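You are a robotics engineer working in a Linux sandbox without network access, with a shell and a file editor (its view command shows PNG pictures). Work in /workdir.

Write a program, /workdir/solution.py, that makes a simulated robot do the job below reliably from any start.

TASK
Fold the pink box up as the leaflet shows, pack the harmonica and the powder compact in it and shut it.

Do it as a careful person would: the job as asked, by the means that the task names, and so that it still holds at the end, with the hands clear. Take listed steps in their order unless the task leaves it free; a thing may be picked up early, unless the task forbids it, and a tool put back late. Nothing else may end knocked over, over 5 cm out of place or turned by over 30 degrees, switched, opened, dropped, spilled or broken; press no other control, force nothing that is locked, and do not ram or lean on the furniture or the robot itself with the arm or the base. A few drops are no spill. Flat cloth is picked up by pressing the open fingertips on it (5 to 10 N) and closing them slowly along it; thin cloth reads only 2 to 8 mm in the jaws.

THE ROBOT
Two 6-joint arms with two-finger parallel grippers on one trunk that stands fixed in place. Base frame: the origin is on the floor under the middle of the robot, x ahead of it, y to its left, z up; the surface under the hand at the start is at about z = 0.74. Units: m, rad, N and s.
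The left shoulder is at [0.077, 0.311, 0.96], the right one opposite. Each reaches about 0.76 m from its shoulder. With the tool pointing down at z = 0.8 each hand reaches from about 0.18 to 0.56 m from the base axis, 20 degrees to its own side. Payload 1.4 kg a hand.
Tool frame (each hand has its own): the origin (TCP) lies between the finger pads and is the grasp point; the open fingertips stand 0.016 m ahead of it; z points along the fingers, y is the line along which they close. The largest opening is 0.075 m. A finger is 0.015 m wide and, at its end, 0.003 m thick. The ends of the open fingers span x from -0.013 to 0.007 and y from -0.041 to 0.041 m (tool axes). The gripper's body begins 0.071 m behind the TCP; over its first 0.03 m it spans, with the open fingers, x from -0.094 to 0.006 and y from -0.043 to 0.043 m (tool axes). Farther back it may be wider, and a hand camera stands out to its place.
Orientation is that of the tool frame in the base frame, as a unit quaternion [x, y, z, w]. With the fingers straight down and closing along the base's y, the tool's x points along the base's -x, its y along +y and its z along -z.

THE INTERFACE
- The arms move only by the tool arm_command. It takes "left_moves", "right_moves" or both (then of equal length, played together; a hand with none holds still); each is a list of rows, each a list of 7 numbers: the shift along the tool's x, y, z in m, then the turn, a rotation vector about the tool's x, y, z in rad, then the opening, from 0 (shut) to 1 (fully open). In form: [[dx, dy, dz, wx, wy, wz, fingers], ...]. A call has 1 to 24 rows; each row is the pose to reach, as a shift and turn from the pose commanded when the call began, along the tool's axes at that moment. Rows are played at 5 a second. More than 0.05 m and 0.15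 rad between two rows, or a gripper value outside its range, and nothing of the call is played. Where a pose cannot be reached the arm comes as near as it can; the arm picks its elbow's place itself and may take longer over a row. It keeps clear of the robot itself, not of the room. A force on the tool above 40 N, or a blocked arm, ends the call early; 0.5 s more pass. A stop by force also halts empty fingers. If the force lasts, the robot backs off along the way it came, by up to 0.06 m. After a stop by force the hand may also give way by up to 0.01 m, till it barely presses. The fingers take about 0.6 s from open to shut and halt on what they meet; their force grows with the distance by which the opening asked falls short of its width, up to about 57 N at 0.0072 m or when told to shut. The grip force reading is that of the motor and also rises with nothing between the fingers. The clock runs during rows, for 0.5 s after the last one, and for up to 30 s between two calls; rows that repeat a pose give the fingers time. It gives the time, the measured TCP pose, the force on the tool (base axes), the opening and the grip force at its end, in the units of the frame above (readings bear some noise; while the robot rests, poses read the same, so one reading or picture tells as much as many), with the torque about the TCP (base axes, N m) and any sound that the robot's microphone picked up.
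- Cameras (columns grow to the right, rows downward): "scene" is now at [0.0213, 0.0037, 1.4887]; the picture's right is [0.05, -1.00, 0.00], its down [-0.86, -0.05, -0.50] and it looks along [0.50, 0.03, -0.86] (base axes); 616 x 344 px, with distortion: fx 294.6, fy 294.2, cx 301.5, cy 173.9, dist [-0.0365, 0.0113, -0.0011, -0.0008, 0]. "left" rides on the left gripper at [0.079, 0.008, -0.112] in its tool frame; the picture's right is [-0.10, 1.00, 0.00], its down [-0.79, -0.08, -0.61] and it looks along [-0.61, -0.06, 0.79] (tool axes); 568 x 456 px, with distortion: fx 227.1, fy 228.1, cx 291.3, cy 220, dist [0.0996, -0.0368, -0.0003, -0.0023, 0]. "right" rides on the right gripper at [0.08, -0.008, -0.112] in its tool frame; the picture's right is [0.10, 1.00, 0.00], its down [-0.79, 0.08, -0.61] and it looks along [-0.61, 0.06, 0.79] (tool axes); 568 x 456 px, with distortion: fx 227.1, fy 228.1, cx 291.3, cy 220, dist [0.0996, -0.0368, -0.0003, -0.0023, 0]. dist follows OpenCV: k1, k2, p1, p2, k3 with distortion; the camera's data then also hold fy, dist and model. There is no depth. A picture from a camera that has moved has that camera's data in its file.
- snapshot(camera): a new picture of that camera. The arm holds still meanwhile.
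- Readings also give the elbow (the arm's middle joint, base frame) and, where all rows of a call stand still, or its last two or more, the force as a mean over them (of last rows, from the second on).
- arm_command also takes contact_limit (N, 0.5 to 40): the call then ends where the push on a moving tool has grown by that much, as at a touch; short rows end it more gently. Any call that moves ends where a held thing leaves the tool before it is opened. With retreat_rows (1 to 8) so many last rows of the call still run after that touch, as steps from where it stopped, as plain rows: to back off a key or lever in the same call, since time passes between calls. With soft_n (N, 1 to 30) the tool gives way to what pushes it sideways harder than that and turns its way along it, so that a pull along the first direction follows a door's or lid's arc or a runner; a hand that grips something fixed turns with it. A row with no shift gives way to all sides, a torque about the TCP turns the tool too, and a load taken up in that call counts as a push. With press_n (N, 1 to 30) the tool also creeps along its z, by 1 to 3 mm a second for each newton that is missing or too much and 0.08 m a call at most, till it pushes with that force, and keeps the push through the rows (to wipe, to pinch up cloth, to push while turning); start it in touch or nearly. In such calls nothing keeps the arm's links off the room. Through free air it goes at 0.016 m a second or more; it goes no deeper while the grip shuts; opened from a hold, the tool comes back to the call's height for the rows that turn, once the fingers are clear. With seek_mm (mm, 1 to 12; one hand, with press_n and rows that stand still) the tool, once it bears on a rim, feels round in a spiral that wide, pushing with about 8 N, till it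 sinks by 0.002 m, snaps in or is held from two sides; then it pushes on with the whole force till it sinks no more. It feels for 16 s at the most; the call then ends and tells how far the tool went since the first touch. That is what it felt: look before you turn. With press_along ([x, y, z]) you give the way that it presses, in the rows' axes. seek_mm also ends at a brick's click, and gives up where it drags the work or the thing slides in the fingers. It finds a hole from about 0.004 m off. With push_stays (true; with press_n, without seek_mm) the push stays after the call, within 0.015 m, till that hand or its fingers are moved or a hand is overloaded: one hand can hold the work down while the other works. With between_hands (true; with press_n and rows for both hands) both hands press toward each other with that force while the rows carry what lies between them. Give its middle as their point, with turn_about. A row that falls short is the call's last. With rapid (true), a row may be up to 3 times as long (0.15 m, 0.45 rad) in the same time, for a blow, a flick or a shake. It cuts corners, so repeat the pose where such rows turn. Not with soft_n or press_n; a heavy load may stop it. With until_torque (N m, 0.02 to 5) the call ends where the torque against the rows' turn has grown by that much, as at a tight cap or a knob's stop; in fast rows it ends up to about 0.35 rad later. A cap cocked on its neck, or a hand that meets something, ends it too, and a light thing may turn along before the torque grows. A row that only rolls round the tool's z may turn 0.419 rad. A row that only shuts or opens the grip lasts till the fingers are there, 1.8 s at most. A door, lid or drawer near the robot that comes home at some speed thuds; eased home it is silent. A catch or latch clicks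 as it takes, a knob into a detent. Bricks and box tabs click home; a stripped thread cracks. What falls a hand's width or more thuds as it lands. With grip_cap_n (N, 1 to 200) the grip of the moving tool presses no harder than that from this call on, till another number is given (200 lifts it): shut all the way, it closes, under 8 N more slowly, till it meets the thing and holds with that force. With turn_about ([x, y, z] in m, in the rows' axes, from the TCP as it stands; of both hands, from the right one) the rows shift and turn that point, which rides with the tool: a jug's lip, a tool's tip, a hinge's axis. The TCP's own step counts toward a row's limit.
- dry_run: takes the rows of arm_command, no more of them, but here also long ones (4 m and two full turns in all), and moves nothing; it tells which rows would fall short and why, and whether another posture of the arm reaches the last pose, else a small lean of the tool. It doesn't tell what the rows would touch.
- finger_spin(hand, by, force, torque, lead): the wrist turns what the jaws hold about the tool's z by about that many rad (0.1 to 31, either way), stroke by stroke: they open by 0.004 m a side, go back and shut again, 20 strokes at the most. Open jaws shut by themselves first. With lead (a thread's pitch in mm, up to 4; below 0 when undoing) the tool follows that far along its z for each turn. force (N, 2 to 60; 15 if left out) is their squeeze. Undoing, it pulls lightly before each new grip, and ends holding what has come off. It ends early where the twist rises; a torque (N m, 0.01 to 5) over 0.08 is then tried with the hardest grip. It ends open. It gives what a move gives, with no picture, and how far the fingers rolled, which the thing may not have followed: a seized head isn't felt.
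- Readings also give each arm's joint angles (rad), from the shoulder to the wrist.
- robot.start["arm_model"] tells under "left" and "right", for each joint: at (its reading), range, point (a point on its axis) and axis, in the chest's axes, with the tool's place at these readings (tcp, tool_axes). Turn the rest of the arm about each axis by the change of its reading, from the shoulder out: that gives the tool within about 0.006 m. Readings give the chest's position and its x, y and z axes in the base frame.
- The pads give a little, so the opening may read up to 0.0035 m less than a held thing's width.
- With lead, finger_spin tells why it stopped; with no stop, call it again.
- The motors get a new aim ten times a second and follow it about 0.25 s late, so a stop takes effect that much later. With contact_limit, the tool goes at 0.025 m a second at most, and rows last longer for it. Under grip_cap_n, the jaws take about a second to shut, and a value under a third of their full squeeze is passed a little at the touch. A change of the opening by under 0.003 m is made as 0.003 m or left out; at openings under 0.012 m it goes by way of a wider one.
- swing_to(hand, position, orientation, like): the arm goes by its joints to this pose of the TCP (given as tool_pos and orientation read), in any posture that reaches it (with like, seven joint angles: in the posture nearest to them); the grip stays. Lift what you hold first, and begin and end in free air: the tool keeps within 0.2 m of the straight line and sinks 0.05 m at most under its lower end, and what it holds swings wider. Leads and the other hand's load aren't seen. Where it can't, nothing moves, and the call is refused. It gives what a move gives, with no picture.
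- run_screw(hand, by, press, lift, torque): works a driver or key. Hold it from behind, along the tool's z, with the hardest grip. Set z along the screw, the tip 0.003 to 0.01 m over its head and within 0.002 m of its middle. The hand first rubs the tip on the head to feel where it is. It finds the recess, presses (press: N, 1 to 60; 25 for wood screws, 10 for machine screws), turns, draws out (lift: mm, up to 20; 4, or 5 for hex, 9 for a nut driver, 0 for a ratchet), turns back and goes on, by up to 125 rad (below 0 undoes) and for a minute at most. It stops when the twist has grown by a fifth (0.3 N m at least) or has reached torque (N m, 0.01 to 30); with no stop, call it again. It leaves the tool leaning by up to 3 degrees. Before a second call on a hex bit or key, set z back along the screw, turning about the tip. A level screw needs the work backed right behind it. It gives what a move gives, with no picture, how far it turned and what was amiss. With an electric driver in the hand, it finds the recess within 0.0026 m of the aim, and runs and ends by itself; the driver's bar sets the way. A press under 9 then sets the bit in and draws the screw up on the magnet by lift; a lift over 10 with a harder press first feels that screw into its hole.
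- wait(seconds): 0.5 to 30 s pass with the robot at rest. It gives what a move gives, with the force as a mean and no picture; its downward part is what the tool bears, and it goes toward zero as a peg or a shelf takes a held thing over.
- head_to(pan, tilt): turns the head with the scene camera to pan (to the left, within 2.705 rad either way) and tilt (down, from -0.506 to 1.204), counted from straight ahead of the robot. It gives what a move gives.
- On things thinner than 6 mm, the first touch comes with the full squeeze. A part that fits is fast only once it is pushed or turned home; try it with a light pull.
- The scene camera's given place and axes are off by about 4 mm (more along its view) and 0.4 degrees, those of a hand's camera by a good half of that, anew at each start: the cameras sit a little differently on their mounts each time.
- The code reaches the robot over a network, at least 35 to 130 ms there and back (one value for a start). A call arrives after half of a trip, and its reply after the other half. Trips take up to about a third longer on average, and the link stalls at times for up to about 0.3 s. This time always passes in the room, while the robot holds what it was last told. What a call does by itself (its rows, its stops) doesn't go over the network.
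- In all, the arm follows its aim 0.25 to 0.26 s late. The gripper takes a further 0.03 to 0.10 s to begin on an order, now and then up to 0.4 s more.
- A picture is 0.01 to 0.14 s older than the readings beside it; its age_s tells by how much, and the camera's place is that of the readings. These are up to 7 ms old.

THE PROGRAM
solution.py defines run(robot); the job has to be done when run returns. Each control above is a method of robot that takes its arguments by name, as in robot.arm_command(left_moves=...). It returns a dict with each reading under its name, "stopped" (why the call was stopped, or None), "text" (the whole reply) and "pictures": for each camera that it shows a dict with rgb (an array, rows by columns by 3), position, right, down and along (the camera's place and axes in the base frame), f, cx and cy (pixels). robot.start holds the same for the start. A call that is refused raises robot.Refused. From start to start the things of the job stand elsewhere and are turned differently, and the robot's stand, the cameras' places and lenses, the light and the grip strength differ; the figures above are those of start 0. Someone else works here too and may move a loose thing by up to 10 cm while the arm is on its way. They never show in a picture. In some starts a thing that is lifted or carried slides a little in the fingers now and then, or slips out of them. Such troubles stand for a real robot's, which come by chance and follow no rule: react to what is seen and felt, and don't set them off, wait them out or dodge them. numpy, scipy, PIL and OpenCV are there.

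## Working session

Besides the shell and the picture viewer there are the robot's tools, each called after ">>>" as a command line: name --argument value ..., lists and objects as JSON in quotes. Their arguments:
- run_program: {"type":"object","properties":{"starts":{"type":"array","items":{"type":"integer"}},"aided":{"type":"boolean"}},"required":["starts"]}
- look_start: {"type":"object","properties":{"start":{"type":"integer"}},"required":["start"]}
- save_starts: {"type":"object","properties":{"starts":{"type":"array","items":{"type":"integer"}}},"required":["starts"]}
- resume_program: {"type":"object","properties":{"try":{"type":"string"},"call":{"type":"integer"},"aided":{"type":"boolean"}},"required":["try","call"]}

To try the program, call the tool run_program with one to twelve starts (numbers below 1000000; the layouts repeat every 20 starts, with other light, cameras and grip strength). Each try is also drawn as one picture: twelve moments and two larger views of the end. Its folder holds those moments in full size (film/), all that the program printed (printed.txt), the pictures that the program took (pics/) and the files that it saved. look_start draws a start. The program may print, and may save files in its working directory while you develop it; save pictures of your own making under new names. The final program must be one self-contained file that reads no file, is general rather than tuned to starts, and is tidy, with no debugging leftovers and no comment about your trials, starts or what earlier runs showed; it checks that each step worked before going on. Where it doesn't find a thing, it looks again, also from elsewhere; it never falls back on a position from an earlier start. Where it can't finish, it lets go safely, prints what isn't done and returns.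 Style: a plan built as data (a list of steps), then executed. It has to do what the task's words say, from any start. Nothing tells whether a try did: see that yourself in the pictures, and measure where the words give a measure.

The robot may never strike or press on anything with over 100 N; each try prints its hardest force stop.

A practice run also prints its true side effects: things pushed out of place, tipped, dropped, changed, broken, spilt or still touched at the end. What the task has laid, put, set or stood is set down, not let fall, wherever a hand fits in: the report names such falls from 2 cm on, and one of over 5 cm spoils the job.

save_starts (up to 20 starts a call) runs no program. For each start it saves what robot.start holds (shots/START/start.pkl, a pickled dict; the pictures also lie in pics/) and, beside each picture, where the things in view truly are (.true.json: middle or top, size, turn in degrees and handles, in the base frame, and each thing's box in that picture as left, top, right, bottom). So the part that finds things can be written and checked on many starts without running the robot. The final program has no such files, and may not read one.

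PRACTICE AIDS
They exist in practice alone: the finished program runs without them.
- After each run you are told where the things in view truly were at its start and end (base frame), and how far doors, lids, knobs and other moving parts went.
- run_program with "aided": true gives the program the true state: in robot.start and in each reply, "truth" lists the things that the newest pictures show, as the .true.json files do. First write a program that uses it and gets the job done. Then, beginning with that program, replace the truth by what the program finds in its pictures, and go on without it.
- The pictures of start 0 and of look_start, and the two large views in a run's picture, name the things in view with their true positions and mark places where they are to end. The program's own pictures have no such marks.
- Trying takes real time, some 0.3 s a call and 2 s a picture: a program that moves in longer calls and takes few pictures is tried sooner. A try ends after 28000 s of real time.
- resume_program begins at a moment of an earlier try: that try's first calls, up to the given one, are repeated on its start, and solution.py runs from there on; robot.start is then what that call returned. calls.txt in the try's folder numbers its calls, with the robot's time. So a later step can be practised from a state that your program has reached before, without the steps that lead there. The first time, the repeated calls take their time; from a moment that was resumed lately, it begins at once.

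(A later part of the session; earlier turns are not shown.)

```bash
cd /workdir; ls src dev runs | head -200; wc -l src/*.py
```

```text
dev:
ang.py
cam.py
clean_099.py
clean_107.py
clean_111.py
clean_112.py
clear.py
col.py
detect.py
detect2.py
detect3.py
detect4.py
drop.py
e1.py
e10.py
e11.py
e12.py
e13.py
e14.py
e2.py
e3.py
e4.py
e5.py
e6.py
e7.py
e8.py
e9.py
ed.py
ends.py
feas.py
fit0.py
fitcol.py
kin.py
lg.sh
lib0.py
lib1.py
lib2.py
load.py
mc.py
mc.sh
mk.sh
mock.py
nudge.py
off.py
p.sh
pk.sh
redo.py
seeks.py
sets.py
show.py
wrap.py
x1.py
x2.py
x3.py
x4.py
x5.py
y1.py
y2.py

runs:
002_start18
003_start17
004_start17
005_start4
006_start17
007_start17
008_start17
009_start17
010_start17
011_start14
012_start17
013_start14
014_start14
015_start14
016_start14
017_start14
018_start14
019_start14
020_start10
020_start14
020_start17
021_start14
021_start17
022_start10
023_start10
024_start10
025_start10
026_start10
027_start10
028_start10
029_start10
030_start10
031_start10
032_start10
033_start10
034_start10
035_start10
036_start10
037_start10
038_start10
039_start10
040_start10
041_start10
042_start10
043_start10
044_start10
045_start10
046_start10
047_start10
048_start10
049_start10
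050_start10
051_start10
052_start10
053_start10
054_start10
055_start10
056_start10
057_start10
058_start10
059_start10
060_start10
061_start10
062_start10
063_start10
064_start10
065_start10
066_start10
067_start10
068_start10
069_start10
070_start10
071_start10
072_start10
073_start10
074_start0
074_start3
074_start8
075_start0
076_start0
077_start0
078_start8
079_start16
079_start3
079_start8
080_start16
081_start0
081_start12
081_start14
081_start16
081_start2
081_start3
081_start6
081_start7
082_start12
083_start20
083_start21
083_start22
083_start24
083_start25
083_start26
083_start29
083_start30
083_start32
083_start36
084_start20
085_start24
086_start24
087_start24
088_start20
089_start24
090_start20
091_start24
092_start20
093_start24
094_start20
095_start24
096_start20
097_start43
097_start47
097_start48
097_start51
097_start53
097_start54
097_start55
097_start57
097_start58
097_start59
098_start43
098_start47
098_start48
098_start51
098_start53
098_start54
098_start55
098_start57
098_start58
098_start59
099_start100
   47 src/a_geo.py
   78 src/b_box.py
  182 src/c_view.py
   59 src/d_arm.py
  141 src/e_belief.py
  237 src/f_hands.py
  111 src/g_job.py
  408 src/h_fold.py
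  124 src/i_lid.py
  323 src/j_things.py
  106 src/k_plan.py
 1816 total
```

```bash
cd /workdir; cat src/h_fold.py
```

```text
# ---------------------------------------------------------------- folding

FINGER = 3.0
BITE = 13.0


def crease_keeps(bend):
    """The angle to which a crease springs back from its sharpest bend."""
    return max(0.0, 0.57 * (bend - 12.5))


def touch_down(job, hand, pose, above=12):
    """Lowers a hand gently onto its place and then builds up the pose's push."""
    job.hands.move(hand, pose.shifted(above * UP), mm=14)
    job.hands.learn_trim(hand)
    job.hands.move(hand, pose.shifted(-UP), pose, mm=4)


def carried(pose, shift, twist):
    """A pose that goes along as the box is shifted and turned."""
    return pose.but(at=turn(UP, twist) @ pose.at + shift, axes=turn(UP, twist) @ pose.axes)


ON_INNER_WALL = Pose((-10, -170, CARD), frame(leaning(V, 24), V), 0)
ON_FRONT_WALL = ON_INNER_WALL.but(at=(-10, -124, CARD))
ON_LID = Pose((35, 255, CARD), frame(-UP, V), 0)


DRAG_GRIPS = {"left": ON_LID.but(at=(25, 165, CARD)), "right": ON_FRONT_WALL.but(at=(-40, -120, CARD))}


def drag_once(job):
    """Slides the blank with each hand's fingertips pressed on one of its ends, the harder the farther that end goes."""
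    hands = job.hands
    for hand, grip in DRAG_GRIPS.items():
        hands.travel(hand, grip.shifted(80 * UP))
    job.check("scene")
    shift, twist = way_to(job, job.work_place)
    ways = {hand: carried(grip, shift, twist).at - grip.at for hand, grip in DRAG_GRIPS.items()}
    lengths = {hand: np.linalg.norm(way) + 1 for hand, way in ways.items()}
    longest, pushes = max(lengths.values()), {}
    for hand, grip in DRAG_GRIPS.items():
        press = 2 + 11 * lengths[hand] / longest
        touch_down(job, hand, grip.but(push=-press * UP))
        pushes[hand] = press * (0.5 * ways[hand] / lengths[hand] - UP)
    count = 1 + int(longest / 24)
    for share in np.minimum(np.arange(1, count + 5) / count, 1):
        goals = {hand: carried(grip, share * shift, share * twist).but(push=pushes[hand]) for hand, grip in DRAG_GRIPS.items()}
        hands.move_both(goals, {hand: length / count / 4.5 for hand, length in lengths.items()})
        lags = {hand: (goal.at - hands.pose(hand).at) * (1, 1, 0) for hand, goal in goals.items()}
        if share == 1 and max(map(np.linalg.norm, lags.values())) < 5:
            break
        pushes = {hand: pushes[hand] + 0.1 * lags[hand] for hand in HANDS}
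    for lift in (0, 60):
        hands.move_both({hand: hands.pose(hand).shifted(lift * UP) for hand in HANDS}, dict.fromkeys(HANDS, 20))
    job.belief.reset(PART["box"], job.work_place, (0.01, 0.01, 0.06))
    if not job.look("scene", 10):
        find_box(job)


def drag(job, mm):
    """Slides the blank to its work place, unless it lies within so many mm of it."""
    for _ in range(4):
        if not is_at(job, job.work_place, mm, 0.007 * mm):
            drag_once(job)
    if not is_at(job, job.work_place, 18, 0.12):
        raise Trouble("the box does not slide to where it can be worked on")


class Crease:
    """The crease of a panel whose parent lies flat, as a hand that closes its jaws along `jaws` works it."""

    def __init__(self, name, along, jaws):
        (u, v), (du, dv) = PANELS[name][1:3]
        self.name, self.out, self.jaws = name, np.array([du, dv, 0.0]), np.array(jaws, float)
        self.hinge = np.array([u, along, CARD / 2] if du else [along, v, CARD / 2])
        self.width = max(np.dot(corner - self.hinge[:2], (du, dv)) for corner in PANELS[name][3][0])
        self.outer = np.sign(np.dot(self.jaws, self.out))

    def axes(self, tilt):
        return frame(leaning(self.out, tilt), self.jaws)

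    def on_outside(self, angle, radius):
        """A point on the panel's outer face when it stands at this angle."""
        return self.hinge + radius * leaning(self.out, 90 + angle) + CARD / 2 * leaning(self.out, angle)

    def hover(self, angle=0):
        """Open jaws over the panel, from where the hand's camera sees it."""
        return self.astride(-3, WIDE, 12).shifted((45 + 0.6 * angle) * UP)

    def astride(self, tilt, gap, inset, press=0.0):
        """The inner fingertip presses on the card, so far inside the crease."""
        return Pose(self.hinge - inset * self.out + CARD / 2 * UP, self.axes(tilt), gap,
                    (0, -self.outer * (gap / 2 + FINGER), TIP), -press * UP)

    def by_edge(self, angle, press=0.0, gap=None):
        """The panel's edge lies a little way up the outer pad; the inner fingertip lies on its face."""
        slant = np.radians(min(angle, 90))
        if gap is None:
            gap = min(WIDE, BITE / np.tan(slant) + CARD / np.sin(slant))
        return Pose(self.on_outside(angle, self.width), self.axes(max(angle - 90, 0)), gap,
                    (0, self.outer * gap / 2, TIP - BITE), -press * UP)

    def on_face(self, angle, tilt, gap, press):
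        """The outer fingertip presses on the outer face of a panel that is bent over."""
        return Pose(self.on_outside(angle, self.width - BITE), self.axes(tilt), gap,
                    (0, self.outer * gap / 2, TIP), press * leaning(-self.out, 0.5 * (180 - angle)))


def pry_up(job, hand, crease, tilt=23, press=27):
    """Pins the card with one fingertip, grips the lying panel's edge with the other pad and tilts the hand.

    Each stroke starts from what the crease kept of the last. True once two have held."""
    hands, gap, level, strokes = job.hands, 67.5, -3, 0
    inset = gap + FINGER - crease.width
    tilted = crease.astride(tilt, gap - 6, inset - 3, press)
    for _ in range(5):
        touch_down(job, hand, crease.astride(level, WIDE, inset, press))
        hands.move(hand, crease.astride(level, gap, inset, press).but(gap=gap - 9), rest=3, grip_cap_n=18)
        if hands.reading[hand + "_grip_force"] < 3 and not strokes:
            hands.move(hand, crease.astride(level, WIDE, inset), crease.astride(level, WIDE, inset).shifted(12 * UP))
            level = max(level - 2.5, -8)
            continue
        hands.move(hand, tilted.but(gap=gap - 20), degrees=6)
        strokes += hands.reading[hand + "_grip_force"] > 3
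        hands.move(hand, tilted.but(gap=WIDE, push=-12 * UP), rest=1)
        hands.move(hand, crease.astride(tilt, WIDE, inset), crease.astride(tilt / 2, WIDE, inset).shifted(12 * UP))
        if strokes == 2:
            break
    hands.move(hand, crease.hover(), grip_cap_n=200)
    job.expect(crease.name, 7 * strokes, 3)
    return strokes == 2


def pinch_up(job, hand, crease, top):
    """Shuts the jaws on a raised panel, which stands it up, and bends it on to `top`. True if they hold it."""
    angle = job.angle(crease.name)
    touch_down(job, hand, crease.by_edge(angle, gap=WIDE).shifted(8 * crease.out), above=25)
    poses = [crease.by_edge(a, 6) for a in (angle, 30, 40, 50, 65, 90, top) if a >= angle]
    job.hands.move(hand, *[pose.but(gap=max(pose.gap - 5, 0)) for pose in poses], mm=6, degrees=5, rest=1)
    return job.hands.gap(hand) > 0.8


# How a bent panel is pressed down: its angle, the hand's tilt, the jaws' gap and the push.
PRESS_SIDE = ((136, 44, 0, 19.5), (141, 42, 14, 22), (149, 20, 26, 24.5), (157, 4, 28, 26))
PRESS_WING = ((130, 38, 0, 8), (139, 34, 14, 9), (156, 16, 26, 10), (176, 2, 28, 18))
PRESS_FLAP = ((134, 40, 0, 4), (134, 36, 14, 3))


def press_flat(job, hand, crease, pressing):
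    """Bends a raised panel over, presses it down and lets it rise again slowly. False if the jaws missed it."""
    if not pinch_up(job, hand, crease, pressing[0][0] - 4):
        job.hands.move(hand, job.hands.pose(hand).but(gap=WIDE), crease.hover(90))
        return False
    bend = pressing[-1][0]
    kept = crease_keeps(bend) + 5
    for row in pressing:
        job.hands.move(hand, crease.on_face(*row), mm=6, degrees=4, rest=1)
    last = crease.on_face(kept - 16, 0, 28, 0)
    job.hands.move(hand, *[crease.on_face(a, 0, 28, 0) for a in np.linspace(bend - 12, kept - 16, 5)], mm=10)
    job.hands.move(hand, last.shifted(35 * UP), crease.hover(kept))
    job.expect(crease.name, kept)
    for name in CREASES:
        if PANELS[name][0] == crease.name:
            job.expect(name, -17)
    return True


def fold_lying(job, hand, crease, pressing):
    """Folds a panel that lies on the table: pries it up, then presses it flat so that it stays upright."""
    job.hands.travel(hand, crease.hover(100))
    for _ in range(4):
        job.hands.move(hand, crease.hover(job.angle(crease.name)))
        job.check(hand)
        if job.angle(crease.name) < 24:
            pried = pry_up(job, hand, crease)
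            job.check(hand)
            if not pried and job.angle(crease.name) < 14:
                continue
        if press_flat(job, hand, crease, pressing):
            job.check(hand)
            if job.shows(crease.name, 10):
                return
        job.expect(crease.name, 18, 8)
    raise Trouble(f"the {crease.name} panel does not stay up")


def lift_edge(job, hand, crease):
    """Pries the inner wall up a little, so that a finger gets under its edge."""
    job.hands.travel(hand, crease.hover().shifted(70 * UP))
    job.hands.move(hand, crease.hover())
    job.check(hand)
    if not pry_up(job, hand, crease, 38, 22):
        raise Trouble("the inner wall does not come off the table")
    job.expect(crease.name, 20, 5)


def on_panel(angles, name, spot, pointing, face, gap=0.0, press=0.0):
    """Fingertips at a spot of a panel, pointing along it, with the tool's y out of its inner (1) or outer (-1) face."""
    R, t = panel_poses(angles)[name]
    return Pose(R @ (*spot, CARD / 2) + t, R @ frame((*pointing, 0), face * UP), gap, push=-press * UP)


def back_off(pose, mm):
    return pose.shifted(-mm * pose.axes[:, 2])


def pin(job, hand, pose, press):
    """Holds the card down on the table with the shut fingertips."""
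    job.hands.travel(hand, pose.shifted(110 * UP))
    touch_down(job, hand, pose.but(push=-press * UP))


def fold_ear(job, hand, name, face, slant):
    """Pinches an ear from above and twists it well past its place."""
    side, (u, v), (_, dv), _ = PANELS[name]
    s, stands, splay, top = np.sign(u), job.angle(side), job.angle(name), 163

    def grip(ear, wall=88, gap=0.0):
        return on_panel({**job.belief.angles(), side: wall, name: ear}, name, (s * 123, v + dv * 38), (-s, dv * slant), face, gap)

    def around(ear):
        return grip(ear, gap=45).but(at=grip(ear, stands).at)

    job.hands.travel(hand, around(splay / 2).shifted(85 * UP))
    job.hands.move(hand, around(splay / 2).shifted(40 * UP))
    job.check(hand)
    job.hands.move(hand, around(splay / 2), mm=14)
    job.hands.move(hand, grip(0), mm=4, rest=1)
    job.hands.move(hand, *[grip(ear) for ear in np.linspace(0, top, 7)[1:]], rest=1)
    held = job.hands.gap(hand) > 0.8
    kept = crease_keeps(top)
    job.hands.move(hand, grip(110), grip(kept), around(kept), around(kept).shifted(85 * UP), mm=14)
    if not held:
        raise Trouble(f"the {name} slipped from the jaws")
    job.expect(name, kept)
    job.check(hand)


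def flatten_ear(job, hand, name):
    """Sweeps a back ear round with one finger and squeezes it against its side wall, so that it stays square."""
    side, (u, v), _, _ = PANELS[name]
    s, height = np.sign(u), 36
    root = s * (81.5 + height / np.tan(np.radians(job.angle(side))))

    def finger(inward, behind, gap, push=(0, 0)):
        axes = frame(leaning(-V, 14) + 0.008 * max(4 - inward, 0) * s * U, U)
        return Pose((root - s * inward, v + behind, height), axes, gap, (0, -s * gap / 2, TIP), (-s * push[0], push[1], push[1]))

    job.hands.travel(hand, finger(-32, 44, 0).shifted(90 * UP))
    job.hands.move(hand, finger(-32, 44, 0).shifted(45 * UP))
    job.check(hand)
    job.hands.move(hand, finger(-32, 44, 0), finger(-8, 44, 0), finger(10, 42, 0, (1.7, -1)), finger(32, 30, 0, (0.5, -2)),
                   finger(34, 26, 66, (0, -2.3)), finger(33, 0, 62, (0, -2.5)), finger(25, -26, 52, (0, -1.5)), mm=10)
    shut = finger(0, -28, 0).but(at=(s * 80, v - 28, height))
    job.hands.move(hand, shut, mm=4, rest=2)
    held = job.hands.gap(hand) > 4
    job.hands.move(hand, finger(16, -28, 18), finger(38, -12, 41), finger(40, 12, 48), finger(40, 12, 60).shifted(40 * UP),
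                   finger(40, -40, 60).shifted(40 * UP), finger(40, -40, 60), mm=12)
    job.hands.move(hand, finger(50, -40, 44, (2, 0)), mm=4, rest=1)
    job.hands.move(hand, finger(40, -40, 66), finger(40, -40, 66).shifted(70 * UP), mm=12)
    if not held:
        raise Trouble(f"the {name} slipped from the finger")
    job.expect(name, crease_keeps(175))
    job.expect(side, 87)
    job.check(hand)


def side_grip(job, wall, gap=0.0, press=0.0):
    return on_panel({**job.belief.angles(), "side+": wall}, "side+", (122, 30), (-1, -0.85), -1, gap, press)


def hold_side(job, hand):
    """Pinches the far side wall, as it leans, and presses the box onto the table."""
    around = side_grip(job, 87, 70)
    job.hands.travel(hand, around.shifted(90 * UP))
    job.hands.move(hand, around.shifted(40 * UP))
    job.check(hand)
    job.hands.move(hand, around, mm=14)
    job.hands.move(hand, side_grip(job, 87), rest=2)
    if job.hands.gap(hand) < 0.8:
        raise Trouble("the jaws missed the side wall")
    job.hands.move(hand, side_grip(job, 90.5, 0, 16))


def let_go(job, hand):
    """Takes a hand's push off, opens jaws that hold card, lifts the hand clear and parks it."""
    pose = job.hands.pose(hand)
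    holding = job.hands.gap(hand) > pose.gap + 0.8
    rise = max(125 - pose.at[2], 40 * holding) * UP
    if rise[2] > 10:
        free = pose.but(gap=job.hands.gap(hand) + 32) if holding else pose
        job.hands.move(hand, pose, free, rest=1, grip_cap_n=200)
        job.hands.move(hand, free.shifted(0.6 * rise), free.shifted(rise + 30 * SIDE[hand] * V))
    job.hands.park(hand)


# Where the front wall is worked, across the box; nearer to the robot while the gripper's body is low over the table.
ALONG_FRONT, ALONG_FRONT_LOW = -38, -51


def raise_front(job, hand):
    """Pinches the pried inner wall and carries the front wall up by it, with little bend between the two."""
    def grip(front, bend, gap=0.0):
        angles = {**job.belief.angles(), "front": front, "rim": 0.15 * bend, "inner": 0.85 * bend}
        return on_panel(angles, "inner", (ALONG_FRONT_LOW, -200 + BITE), (0, 1), 1, gap)

    def under_edge(front, bend, gap):
        pose = grip(front, bend)
        return Pose(back_off(pose, BITE).at, slanted, gap, (0, -gap / 2 - CARD / 2, TIP - BITE - 2))

    slanted = frame(leaning(V, 42), V)
    outside = Pose((ALONG_FRONT_LOW, -210, 2), slanted, 40, (0, -20, TIP))
    job.hands.travel(hand, outside.shifted(110 * UP))
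    job.hands.move(hand, outside.shifted(50 * UP))
    job.check(hand)
    touch_down(job, hand, outside)
    job.hands.move(hand, outside.shifted(19 * V), under_edge(1, 24, 30), under_edge(5, 32, 12), grip(10, 38), mm=6, rest=1)
    job.hands.move(hand, *[grip(front, 40 - 0.25 * front) for front in (24, 38, 52, 66, 78)], mm=10, rest=1)
    held = job.hands.gap(hand) > 0.8
    job.hands.move(hand, grip(60, 20), grip(40, 20), grip(40, 20, 36), back_off(grip(40, 20, 36), 35), mm=12)
    if not held:
        raise Trouble("the jaws missed the inner wall")


def on_inner_wall(front, rim, inner, reach, tilt, gap, ahead, down):
    """The leading fingertip on the inner wall's outer face, `reach` beyond its crease, pushing ahead and down."""
    R, t = panel_poses({**dict.fromkeys(CREASES, 0), "front": front, "rim": rim, "inner": inner})["inner"]
    return Pose(R @ (ALONG_FRONT, -142.5 - reach, 0) + t, frame(leaning(V, tilt), V), gap,
                (0, gap / 2 + FINGER / 2, TIP), ahead * V - down * UP)


# The inner wall is pushed close to its crease, so that the narrow rim bends first.
UPRIGHT = [(50, 3, 26, 16, 45, 50, 1.5, 0), (65, 3, 29, 15, 45, 50, 2, 0), (80, 4, 32, 15, 45, 44, 2.5, 0.5)]
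ROLL_OVER = [(90, 8, 40, 15, 48, 36, 6, 4), (90, 22, 45, 15, 48, 30, 6.5, 7.5), (90, 48, 45, 16, 36, 25, 4.5, 9),
             (90, 72, 45, 18, 24, 23, 3, 9), (90, 90, 47, 23, 10, 23, 2, 7)]
ROLL_DOWN = [(90, 90, 56, 32, 2, 26, 2, 5), (90, 90, 62, 45, 0, 30, 2, 4), (90, 90, 65, 54, 0, 32, 2, 2)]


def roll_in(job, hand):
    """Pushes the front wall upright, rolls the inner wall in over the ears and squeezes it home."""
    def push(rows):
        for row in rows:
            job.hands.move(hand, on_inner_wall(*row), mm=8)

    start = on_inner_wall(34, 2, 22, 16, 45, 50, 0, 0).shifted((ALONG_FRONT_LOW - ALONG_FRONT) * U)
    job.hands.move(hand, start.shifted((0, -55, 45)), start.shifted((0, -35, 0)), start.shifted((0, -8, 0)), mm=14)
    push(UPRIGHT)
    for name, angle, sigma in zip(("front", "rim", "inner"), UPRIGHT[-1], (8, 2, 6)):
        job.expect(name, angle, sigma)
    job.check(hand)
    push(ROLL_OVER)
    job.hands.move(OTHER[hand], side_grip(job, 88.7, 0, 16))
    push(ROLL_DOWN)
    job.hands.move(hand, astride_front(8), astride_front(0), mm=4, rest=2)
    for name, angle in (("front", 90), ("rim", 88), ("inner", 92)):
        job.expect(name, angle, 0.5)


def astride_front(gap, height=11):
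    """The jaws about the double wall, leant so that the other hand has room on the rim."""
    return Pose((ALONG_FRONT, -73, height), frame(leaning(U, 25), V), gap)


def holds_front(job, hand):
    return 6 < job.hands.gap(hand) < 12


def clasp_front(job, hand):
    """Shuts a double wall that has sprung open: one finger stands the front wall up, the other sweeps the inner in."""
    def outside(v, height, tilt, gap, ahead=0.0):
        return Pose((ALONG_FRONT, v, height), frame(leaning(V, tilt), V), gap, (0, -gap / 2, TIP), ahead * V)

    job.hands.travel(hand, outside(-150, 130, 45, 66))
    job.hands.move(hand, outside(-150, 30, 45, 66))
    job.hands.move(hand, outside(-110, 30, 45, 66), outside(-80, 40, 45, 66, 2.5), outside(-79, 38, 20, 52, 2.5),
                   outside(-79, 24, 5, 42, 2.5), outside(-79, 14, 0, 36, 2), mm=8)
    job.hands.move(hand, astride_front(8), astride_front(0), mm=4, rest=2)


ON_RIM = Pose((62, -71, 63), frame(-0.33 * U - 0.55 * V - UP, U + 0.5 * V), 0)


def seat_tabs(job, hand):
    """The other hand presses on the rim while the jaws ease off the double wall, till both tabs have clicked home."""
    hands, helper = job.hands, OTHER[hand]
    if not holds_front(job, hand):
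        clasp_front(job, hand)
    if not holds_front(job, hand):
        raise Trouble("the inner wall does not lie against the front wall")
    job.hold = None
    let_go(job, helper)
    hands.travel(helper, ON_RIM.shifted((0, 70, 80)))
    hands.move(helper, ON_RIM.shifted((0, 15, 30)))
    job.check(helper)
    grip = hands.pose(hand)
    touch_down(job, helper, ON_RIM.but(push=-8 * UP))
    for press in (20, 24, 26, 26, 26):
        if hands.clicks < 2:
            hands.move(hand, grip, rest=2)
            hands.move(helper, ON_RIM.but(push=-press * UP), rest=1)
            hands.move(hand, grip.but(gap=10), grip.but(gap=10), grip.but(gap=16), rest=1)
    hands.move(helper, ON_RIM, ON_RIM.shifted(15 * UP), ON_RIM.shifted((0, 70, 80)))
    hands.park(helper)
    hands.move(hand, grip.but(gap=40), grip.but(gap=44).shifted(80 * UP))
    if not hands.clicks:
        raise Trouble("the tabs do not click home")
```

```bash
cd /workdir; cat src/i_lid.py src/k_plan.py src/g_job.py
```

```text
# ---------------------------------------------------------------- the lid

def front_grip(gap=0.0, press=0.0):
    """Astride the double front wall; the push bears on the floor of the box."""
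    return Pose((30, -33, 28), frame(-UP, V), gap, (0, 40, TIP), -press * UP)


def hold_front(job, hand):
    """Pinches the double front wall and presses the box onto the table."""
    around = front_grip(gap=50)
    job.hands.travel(hand, around.shifted(120 * UP))
    job.hands.move(hand, around.shifted(60 * UP))
    job.check(hand)
    job.hands.move(hand, around, mm=14)
    job.hands.move(hand, front_grip(), rest=2)
    if not 6 < job.hands.gap(hand) < 13:
        raise Trouble("the jaws missed the front wall")
    if not is_at(job, job.work_place, 12):
        slide_held(job, hand)
    job.hands.move(hand, job.hands.pose(hand, front_grip().point, job.hands.goal[hand]).but(push=-18 * UP))


def slide_held(job, hand):
    """Slides the box to its work place by the wall that a hand holds."""
    grip = job.hands.pose(hand, front_grip().point).but(gap=0)
    job.hands.move(hand, grip, carried(grip, *way_to(job, job.work_place)), mm=10, degrees=2.5, rest=1)
    job.belief.reset(PART["box"], job.work_place, (0.01, 0.01, 0.08))
    if not job.look("scene", 16):
        raise Trouble("the box did not follow the hand")


def raise_lid(job, hand):
    """Lifts the back wall and the lid by a wing, which turns between the lightly shut jaws."""
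    def grip(back, gap=0.0, lift=0.0):
        angles = {**job.belief.angles(), "back": back, "lid": 0.03 * back, "wing-": 97 - 0.15 * back}
        slant = np.radians(1.05 * back)
        pose = on_panel(angles, "wing-", (-115, 205), (np.cos(slant), -np.sin(slant)), 1, gap)
        return pose.but(push=lift * leaning(-V, 165 - back))

    job.hands.travel(hand, grip(0, 40).shifted(80 * UP))
    job.hands.move(hand, grip(0, 40).shifted(35 * UP))
    job.check(hand)
    job.hands.move(hand, grip(0, 40), mm=14)
    job.hands.move(hand, grip(0), rest=4, grip_cap_n=16)
    job.hands.move(hand, *[grip(back, 0, 2.5) for back in range(0, 65, 16)], mm=14, rest=1)
    held = job.hands.gap(hand) > 0.8
    job.hands.move(hand, grip(50, 0, 1), grip(32), mm=14)
    job.hands.move(hand, grip(32, 30), back_off(grip(32, 30), 70), mm=14, grip_cap_n=200)
    if not held:
        raise Trouble("the wing slipped from the jaws")
    job.expect("back", 18, 4)
    job.hands.park(hand)
    job.check("scene")


def on_lid(back, lid, lean, ahead=0.0, down=0.0):
    """The shut fingertips on the lid's outer face, pushing toward the front and down."""
    R, t = panel_poses({**dict.fromkeys(CREASES, 0), "back": back, "lid": lid})["lid"]
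    return Pose(R @ (15, 246, -1.5) + t, frame(leaning(-V, lean), V), 0, push=-ahead * V - down * UP)


def tip_lid(job, hand):
    """Pushes the back wall upright and the lid over, till the wings are about to go in."""
    def at_edge(back, lean, clear=0.0):
        R, t = panel_poses({**dict.fromkeys(CREASES, 0), "back": back})["lid"]
        return Pose(R @ (15, 282 + clear, 0) + t, frame(leaning(-V, lean), V), 0, (0, -10, TIP - 22))

    back = job.angle("back")
    job.hands.travel(hand, at_edge(back, 22, 35).shifted(80 * UP))
    job.hands.move(hand, at_edge(back, 22, 0).shifted(35 * V), at_edge(back, 30), mm=14)
    job.hands.move(hand, at_edge(back + 12, 38), at_edge(45, 48), mm=14)
    job.hands.move(hand, on_lid(60, 3, 55, 0.8, -0.5), on_lid(75, 4, 55, 1.2, -0.3), on_lid(90, 9, 55, 1.6, 0),
                   on_lid(90, 20, 52, 1.8, 0.3), on_lid(90, 28, 50, 1.6, 0.5), mm=14, rest=1)


def brace(lean, gap, height, ahead=1.3):
    """The outer fingertip against the front wall, the inner one clear of it."""
    return Pose((30, -78, height), frame(leaning(V, lean), V), gap, (0, -gap / 2, TIP), ahead * V)


def lower_lid(job, hand):
    """Lowers the lid while the other hand braces the box and tucks the flap in, and presses it home."""
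    hands, helper, braced = job.hands, OTHER[hand], brace(55, 27, 47)
    hands.move(helper, brace(0, 10, 28).but(gap=0))
    hands.move(helper, brace(0, 10, 28), brace(0, 22, 34), brace(10, 27, 45), braced, mm=6, degrees=5)
    halfway = on_lid(90, 50, 48, 1.6, 2)
    hands.move(hand, on_lid(90, 37, 50, 2.1, 1.6), halfway, mm=6, rest=1)
    sag = hands.pose(hand).at - halfway.at
    slid = (hands.pose(helper, braced.point).at - braced.at) * V

    def lowered(lid, lean, ahead, down):
        pose = on_lid(90, lid, lean, ahead, down)
        return pose.but(at=pose.at + slid - sag * UP)

    tuck = Pose(slid + (25, -55, 90), braced.axes, 0, push=1.5 * V)
    hands.move(hand, lowered(56, 47, 1.2, 2.2), mm=6)
    hands.move(helper, back_off(braced, 44), tuck.shifted(-50 * V), mm=10)
    hands.move(hand, lowered(64, 46, 1.1, 2.4), mm=6, rest=1)
    hands.move(helper, tuck, mm=5, rest=1)
    hands.move(hand, lowered(69, 45, 1.3, 2.7), mm=5)
    hands.move(helper, tuck.but(at=tuck.at - (0, 3, 14)), mm=5)
    hands.move(hand, lowered(76, 44, 1.5, 3), mm=5, rest=1)
    hands.move(helper, tuck.shifted((0, -55, 0)))
    hands.move(hand, lowered(88, 40, 1.5, 4), mm=5, rest=1)
    hands.move(hand, on_lid(90, 90, 40, 2, 12), rest=2)
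    hands.move(hand, on_lid(90, 90, 40), on_lid(90, 90, 40).shifted(60 * UP), mm=8)


def shut_lid(job, hand):
    """Shuts the lid, takes the hands away and looks whether it stays shut."""
    tip_lid(job, hand)
    lower_lid(job, hand)
    job.hold = None
    for arm in (OTHER[hand], hand):
        job.hands.park(arm)
    for name, angle, sigma in (("back", 88, 2), ("lid", 88, 8), ("flap", 88, 1)):
        job.expect(name, angle, sigma)
    job.belief.loosen(PART["box"], (0.01, 0.017, 0.07))
    if not (job.look("scene", 16) and job.angle("lid") > 80 and job.shows("lid", 70)):
        for name, angle in (("back", 20), ("lid", 20), ("flap", 70)):
            job.expect(name, angle, 8)
        raise Trouble("the lid does not stay shut")


# ---------------------------------------------------------------- the plan

@dataclass(frozen=True, eq=False)
class Step:
    """A function with its arguments, and the step by which the other hand holds the box meanwhile."""
    goal: str
    work: object
    arguments: tuple = ()
    hold: object = None


PIN_INNER = Step("pin the inner wall", pin, ("right", ON_INNER_WALL, 17))
PIN_FRONT = Step("pin the front wall", pin, ("right", ON_FRONT_WALL, 22))
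PIN_LID = Step("pin the lid", pin, ("left", ON_LID, 22))
HOLD_SIDE = Step("hold the far side", hold_side, ("left",))
HOLD_FRONT = Step("hold the front wall", hold_front, ("right",))

PLAN = [
    Step("find the box", find_box),
    Step("calibrate the left arm", calibrate, ("left",)),
    Step("calibrate the right arm", calibrate, ("right",)),
    Step("make room for the blank", make_room, ((0.370, 0.002, 23), (0, 0.5, -100))),
    Step("slide the blank into reach", drag, (10,)),
    Step("fold the near side up", fold_lying, ("left", Crease("side-", 40, U), PRESS_SIDE), PIN_INNER),
    Step("fold the far side up", fold_lying, ("left", Crease("side+", 45, U), PRESS_SIDE), PIN_INNER),
    Step("keep the blank in reach", drag, (14,)),
    Step("lift the inner wall's edge", lift_edge, ("right", Crease("inner", -20, V))),
    Step("fold the far front ear in", fold_ear, ("right", "front ear+", 1, -0.25), PIN_LID),
    Step("fold the near front ear in", fold_ear, ("right", "front ear-", 1, -0.2), PIN_LID),
    Step("fold the near back ear in", flatten_ear, ("left", "back ear-"), PIN_FRONT),
    Step("fold the far back ear in", flatten_ear, ("left", "back ear+"), PIN_FRONT),
    Step("fold the front wall up", raise_front, ("right",), HOLD_SIDE),
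    Step("roll the inner wall in", roll_in, ("right",), HOLD_SIDE),
    Step("press the tabs home", seat_tabs, ("right",), HOLD_SIDE),
    Step("make room for the lid", make_room, ((0.372, -0.09, -5), (0, 0.77, 0))),
    Step("fold the near wing", fold_lying, ("left", Crease("wing-", 226, U), PRESS_WING), HOLD_FRONT),
    Step("fold the far wing", fold_lying, ("left", Crease("wing+", 226, U), PRESS_WING), HOLD_FRONT),
    Step("fold the flap", fold_lying, ("left", Crease("flap", -40, V), PRESS_FLAP), HOLD_FRONT),
    Step("raise the back wall and the lid", raise_lid, ("left",), HOLD_FRONT),
    Step("pack the harmonica", pack, (HARMONICA,)),
    Step("pack the powder compact", pack, (COMPACT,)),
    Step("shut the lid", shut_lid, ("left",), HOLD_FRONT),
]
ATTEMPTS = 4


def free_hands(job):
    """Lays down what is held and takes both hands off the box, the working one first."""
    put_back(job)
    holder = job.hold.arguments[0] if job.hold else "left"
    job.hold = None
    for hand in (OTHER[holder], holder):
        let_go(job, hand)


def carry_out(job, step):
    """Takes the hold that a step asks for, unless the other hand has it already, and does the step."""
    if step.hold is not job.hold or step.hold is None:
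        free_hands(job)
        if step.hold:
            step.hold.work(job, *step.hold.arguments)
            job.hold = step.hold
    step.work(job, *step.arguments)


def take_stock(job, step):
    """After trouble: frees the hands, sees anew how the box lies and brings a blank that has strayed back."""
    free_hands(job)
    for hand in HANDS:
        job.hands.aim_afresh(hand)
    find_box(job)
    for argument in step.arguments:
        if isinstance(argument, Crease):
            job.measure(argument.name)
    if job.work_place is not None and job.angle("front") < 10:
        drag(job, 14)


def achieve(job, step):
    for attempt in range(ATTEMPTS):
        try:
            if attempt:
                take_stock(job, step)
            carry_out(job, step)
            return True
        except (Trouble, job.robot.Refused) as trouble:
            print(f"Trouble while trying to {step.goal}: {trouble}")
    return False


def withdraw(job):
    for _ in range(ATTEMPTS):
        try:
            return free_hands(job)
        except (Trouble, job.robot.Refused) as trouble:
            print(f"Trouble while letting go: {trouble}")


def run(robot):
    job, steps = Job(robot), list(PLAN)
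    while steps and achieve(job, steps[0]):
        steps.pop(0)
    withdraw(job)
    print("Not done: " + "; ".join(step.goal for step in steps) if steps else "The box is folded, packed and shut.")

# ---------------------------------------------------------------- looking

U, V = np.eye(3)[:2]
# Poses from which a left hand looks at the flat blank: its shift from the blank's middle (m),
# its lean away from the arm's foot and to its left, and its roll (degrees).
SURVEY = [((0.0, 0.09, 0.14), 0, 0, 0), ((0.07, 0.02, 0.07), 35, 0, 55), ((-0.03, 0.03, 0.07), 0, -30, 50),
          ((0.0, 0.0, 0.05), 0, 0, -10), ((0.03, 0.10, 0.07), 10, 25, -40), ((0.0, 0.06, 0.06), -5, -15, -70)]


def leaning(direction, degrees):
    """Points down, leant by so many degrees toward a level direction."""
    return np.sin(np.radians(degrees)) * unit(direction) - np.cos(np.radians(degrees)) * UP


class Job:
    """The robot, what it believes, and its ways to look."""

    def __init__(self, robot):
        self.robot = robot
        self.belief = Belief(robot.start)
        self.hands = Hands(robot, self.belief)
        self.hold = self.work_place = self.sight = self.taken = self.unsettled = None

    def snap(self, camera):
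        """Takes a picture. The last sight is kept as (camera, view, the arm's joint readings)."""
        view = View(self.hands.call("snapshot", camera=camera)["pictures"][camera])
        self.sight = (camera, view, None if camera == "scene" else self.hands.joints(camera))
        return view

    def viewpoint(self):
        return self.belief.camera(*self.sight, self.belief.mean)

    def look(self, camera, widest=10):
        """Updates the belief from a new picture. False if the picture does not fit it."""
        self.snap(camera)
        return self.belief.see(*self.sight, widest)

    def check(self, camera):
        """Looks at a box that may have slid a little; from the head, if a hand's camera makes nothing of it."""
        self.belief.loosen(PART["box"], (0.008, 0.008, 0.05))
        if not (self.look(camera, 16) or self.look("scene", 10)):
            raise Trouble("the box is not where it was")

    def expect(self, name, angle, sigma=3):
        self.belief.reset(FOLD[name], angle, sigma)

    def measure(self, name):
        """Takes from the last picture how far a crease is folded that may stand at any angle."""
        self.expect(name, self.belief.likeliest_fold(*self.sight, name), 8)

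    def shows(self, name, rival):
        """Whether the last picture bears out the believed fold of a crease, as against a rival angle."""
        return self.belief.evidence(*self.sight, name, rival) > -0.2

    def angle(self, name):
        return self.belief.mean[FOLD[name]]

    def on_table(self, at, axes, **more):
        """A hand's pose from a place (m) and axes in the base frame."""
        B, centre = self.belief.box()
        return Pose(B.T @ (at - centre) * 1000, B.T @ axes, **more)


def way_to(job, goal):
    """The shift (box axes, mm) and the turn (rad) that take the box to (x, y, yaw)."""
    B, centre = job.belief.box()
    return B.T @ (np.r_[goal[:2], TABLE] - centre) * 1000, (goal[2] - job.belief.mean[2] + np.pi) % (2 * np.pi) - np.pi


def is_at(job, goal, mm=7, radians=0.06):
    shift, twist = way_to(job, goal)
    return np.linalg.norm(shift) < mm and abs(twist) < radians


def head_views(job):
    """Pictures of the table from the head, turned anew for each, with the arms out of the way."""
    for hand in HANDS:
        job.hands.park(hand)
    for pan, tilt in ((0, 1.1), (0.35, 1.0), (-0.35, 1.0)):
        if not np.allclose(job.hands.reading["head pan, tilt"], (pan, tilt), atol=0.02):
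            job.hands.reading = job.hands.call("head_to", pan=pan, tilt=tilt)
        yield job.snap("scene")


def find_box(job):
    if not any(job.belief.search_box(view) and job.belief.see(*job.sight, 6, 0.3) for view in head_views(job)):
        raise Trouble("the box is not to be seen")


def calibrate(job, hand):
    """Learns an arm's flaws and its camera's mount by looking at the flat blank from several sides."""
    side, views, good = SIDE[hand], [], 0
    before = job.belief.mean.copy(), job.belief.cov.copy()
    for shift, out, across, roll in SURVEY:
        at = np.r_[np.clip(job.belief.box()[1][:2], (0.33, -0.03), (0.37, 0.03)), TABLE] + np.multiply(shift, (1, side, 1))
        ahead = unit((at - job.belief.arms[hand].points[0]) * (1, 1, 0))
        left = np.cross(UP, ahead)
        z = np.tan(np.radians(out)) * ahead + side * np.tan(np.radians(across)) * left - UP
        axes = frame(z, left) @ turn(UP, side * np.radians(roll))
        job.hands.travel(hand, job.on_table(at, axes))
        good += job.look(hand, 32 if good < 2 else 16)
        views.append(job.sight[1])
    job.belief.see_fingertips(hand, views)
    job.hands.park(hand)
    learnt = job.belief.mean.copy(), job.belief.cov.copy()
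    job.belief.loosen(PART["box"], FIRST_SIGMA[PART["box"]])
    still = job.look("scene", 10) and is_at(job, learnt[0][PART["box"]], 4, 0.02)
    job.belief.mean, job.belief.cov = learnt if still and good >= 4 else before
    if not still or good < 4:
        raise Trouble(f"the {hand} camera does not see the blank lie still")
```

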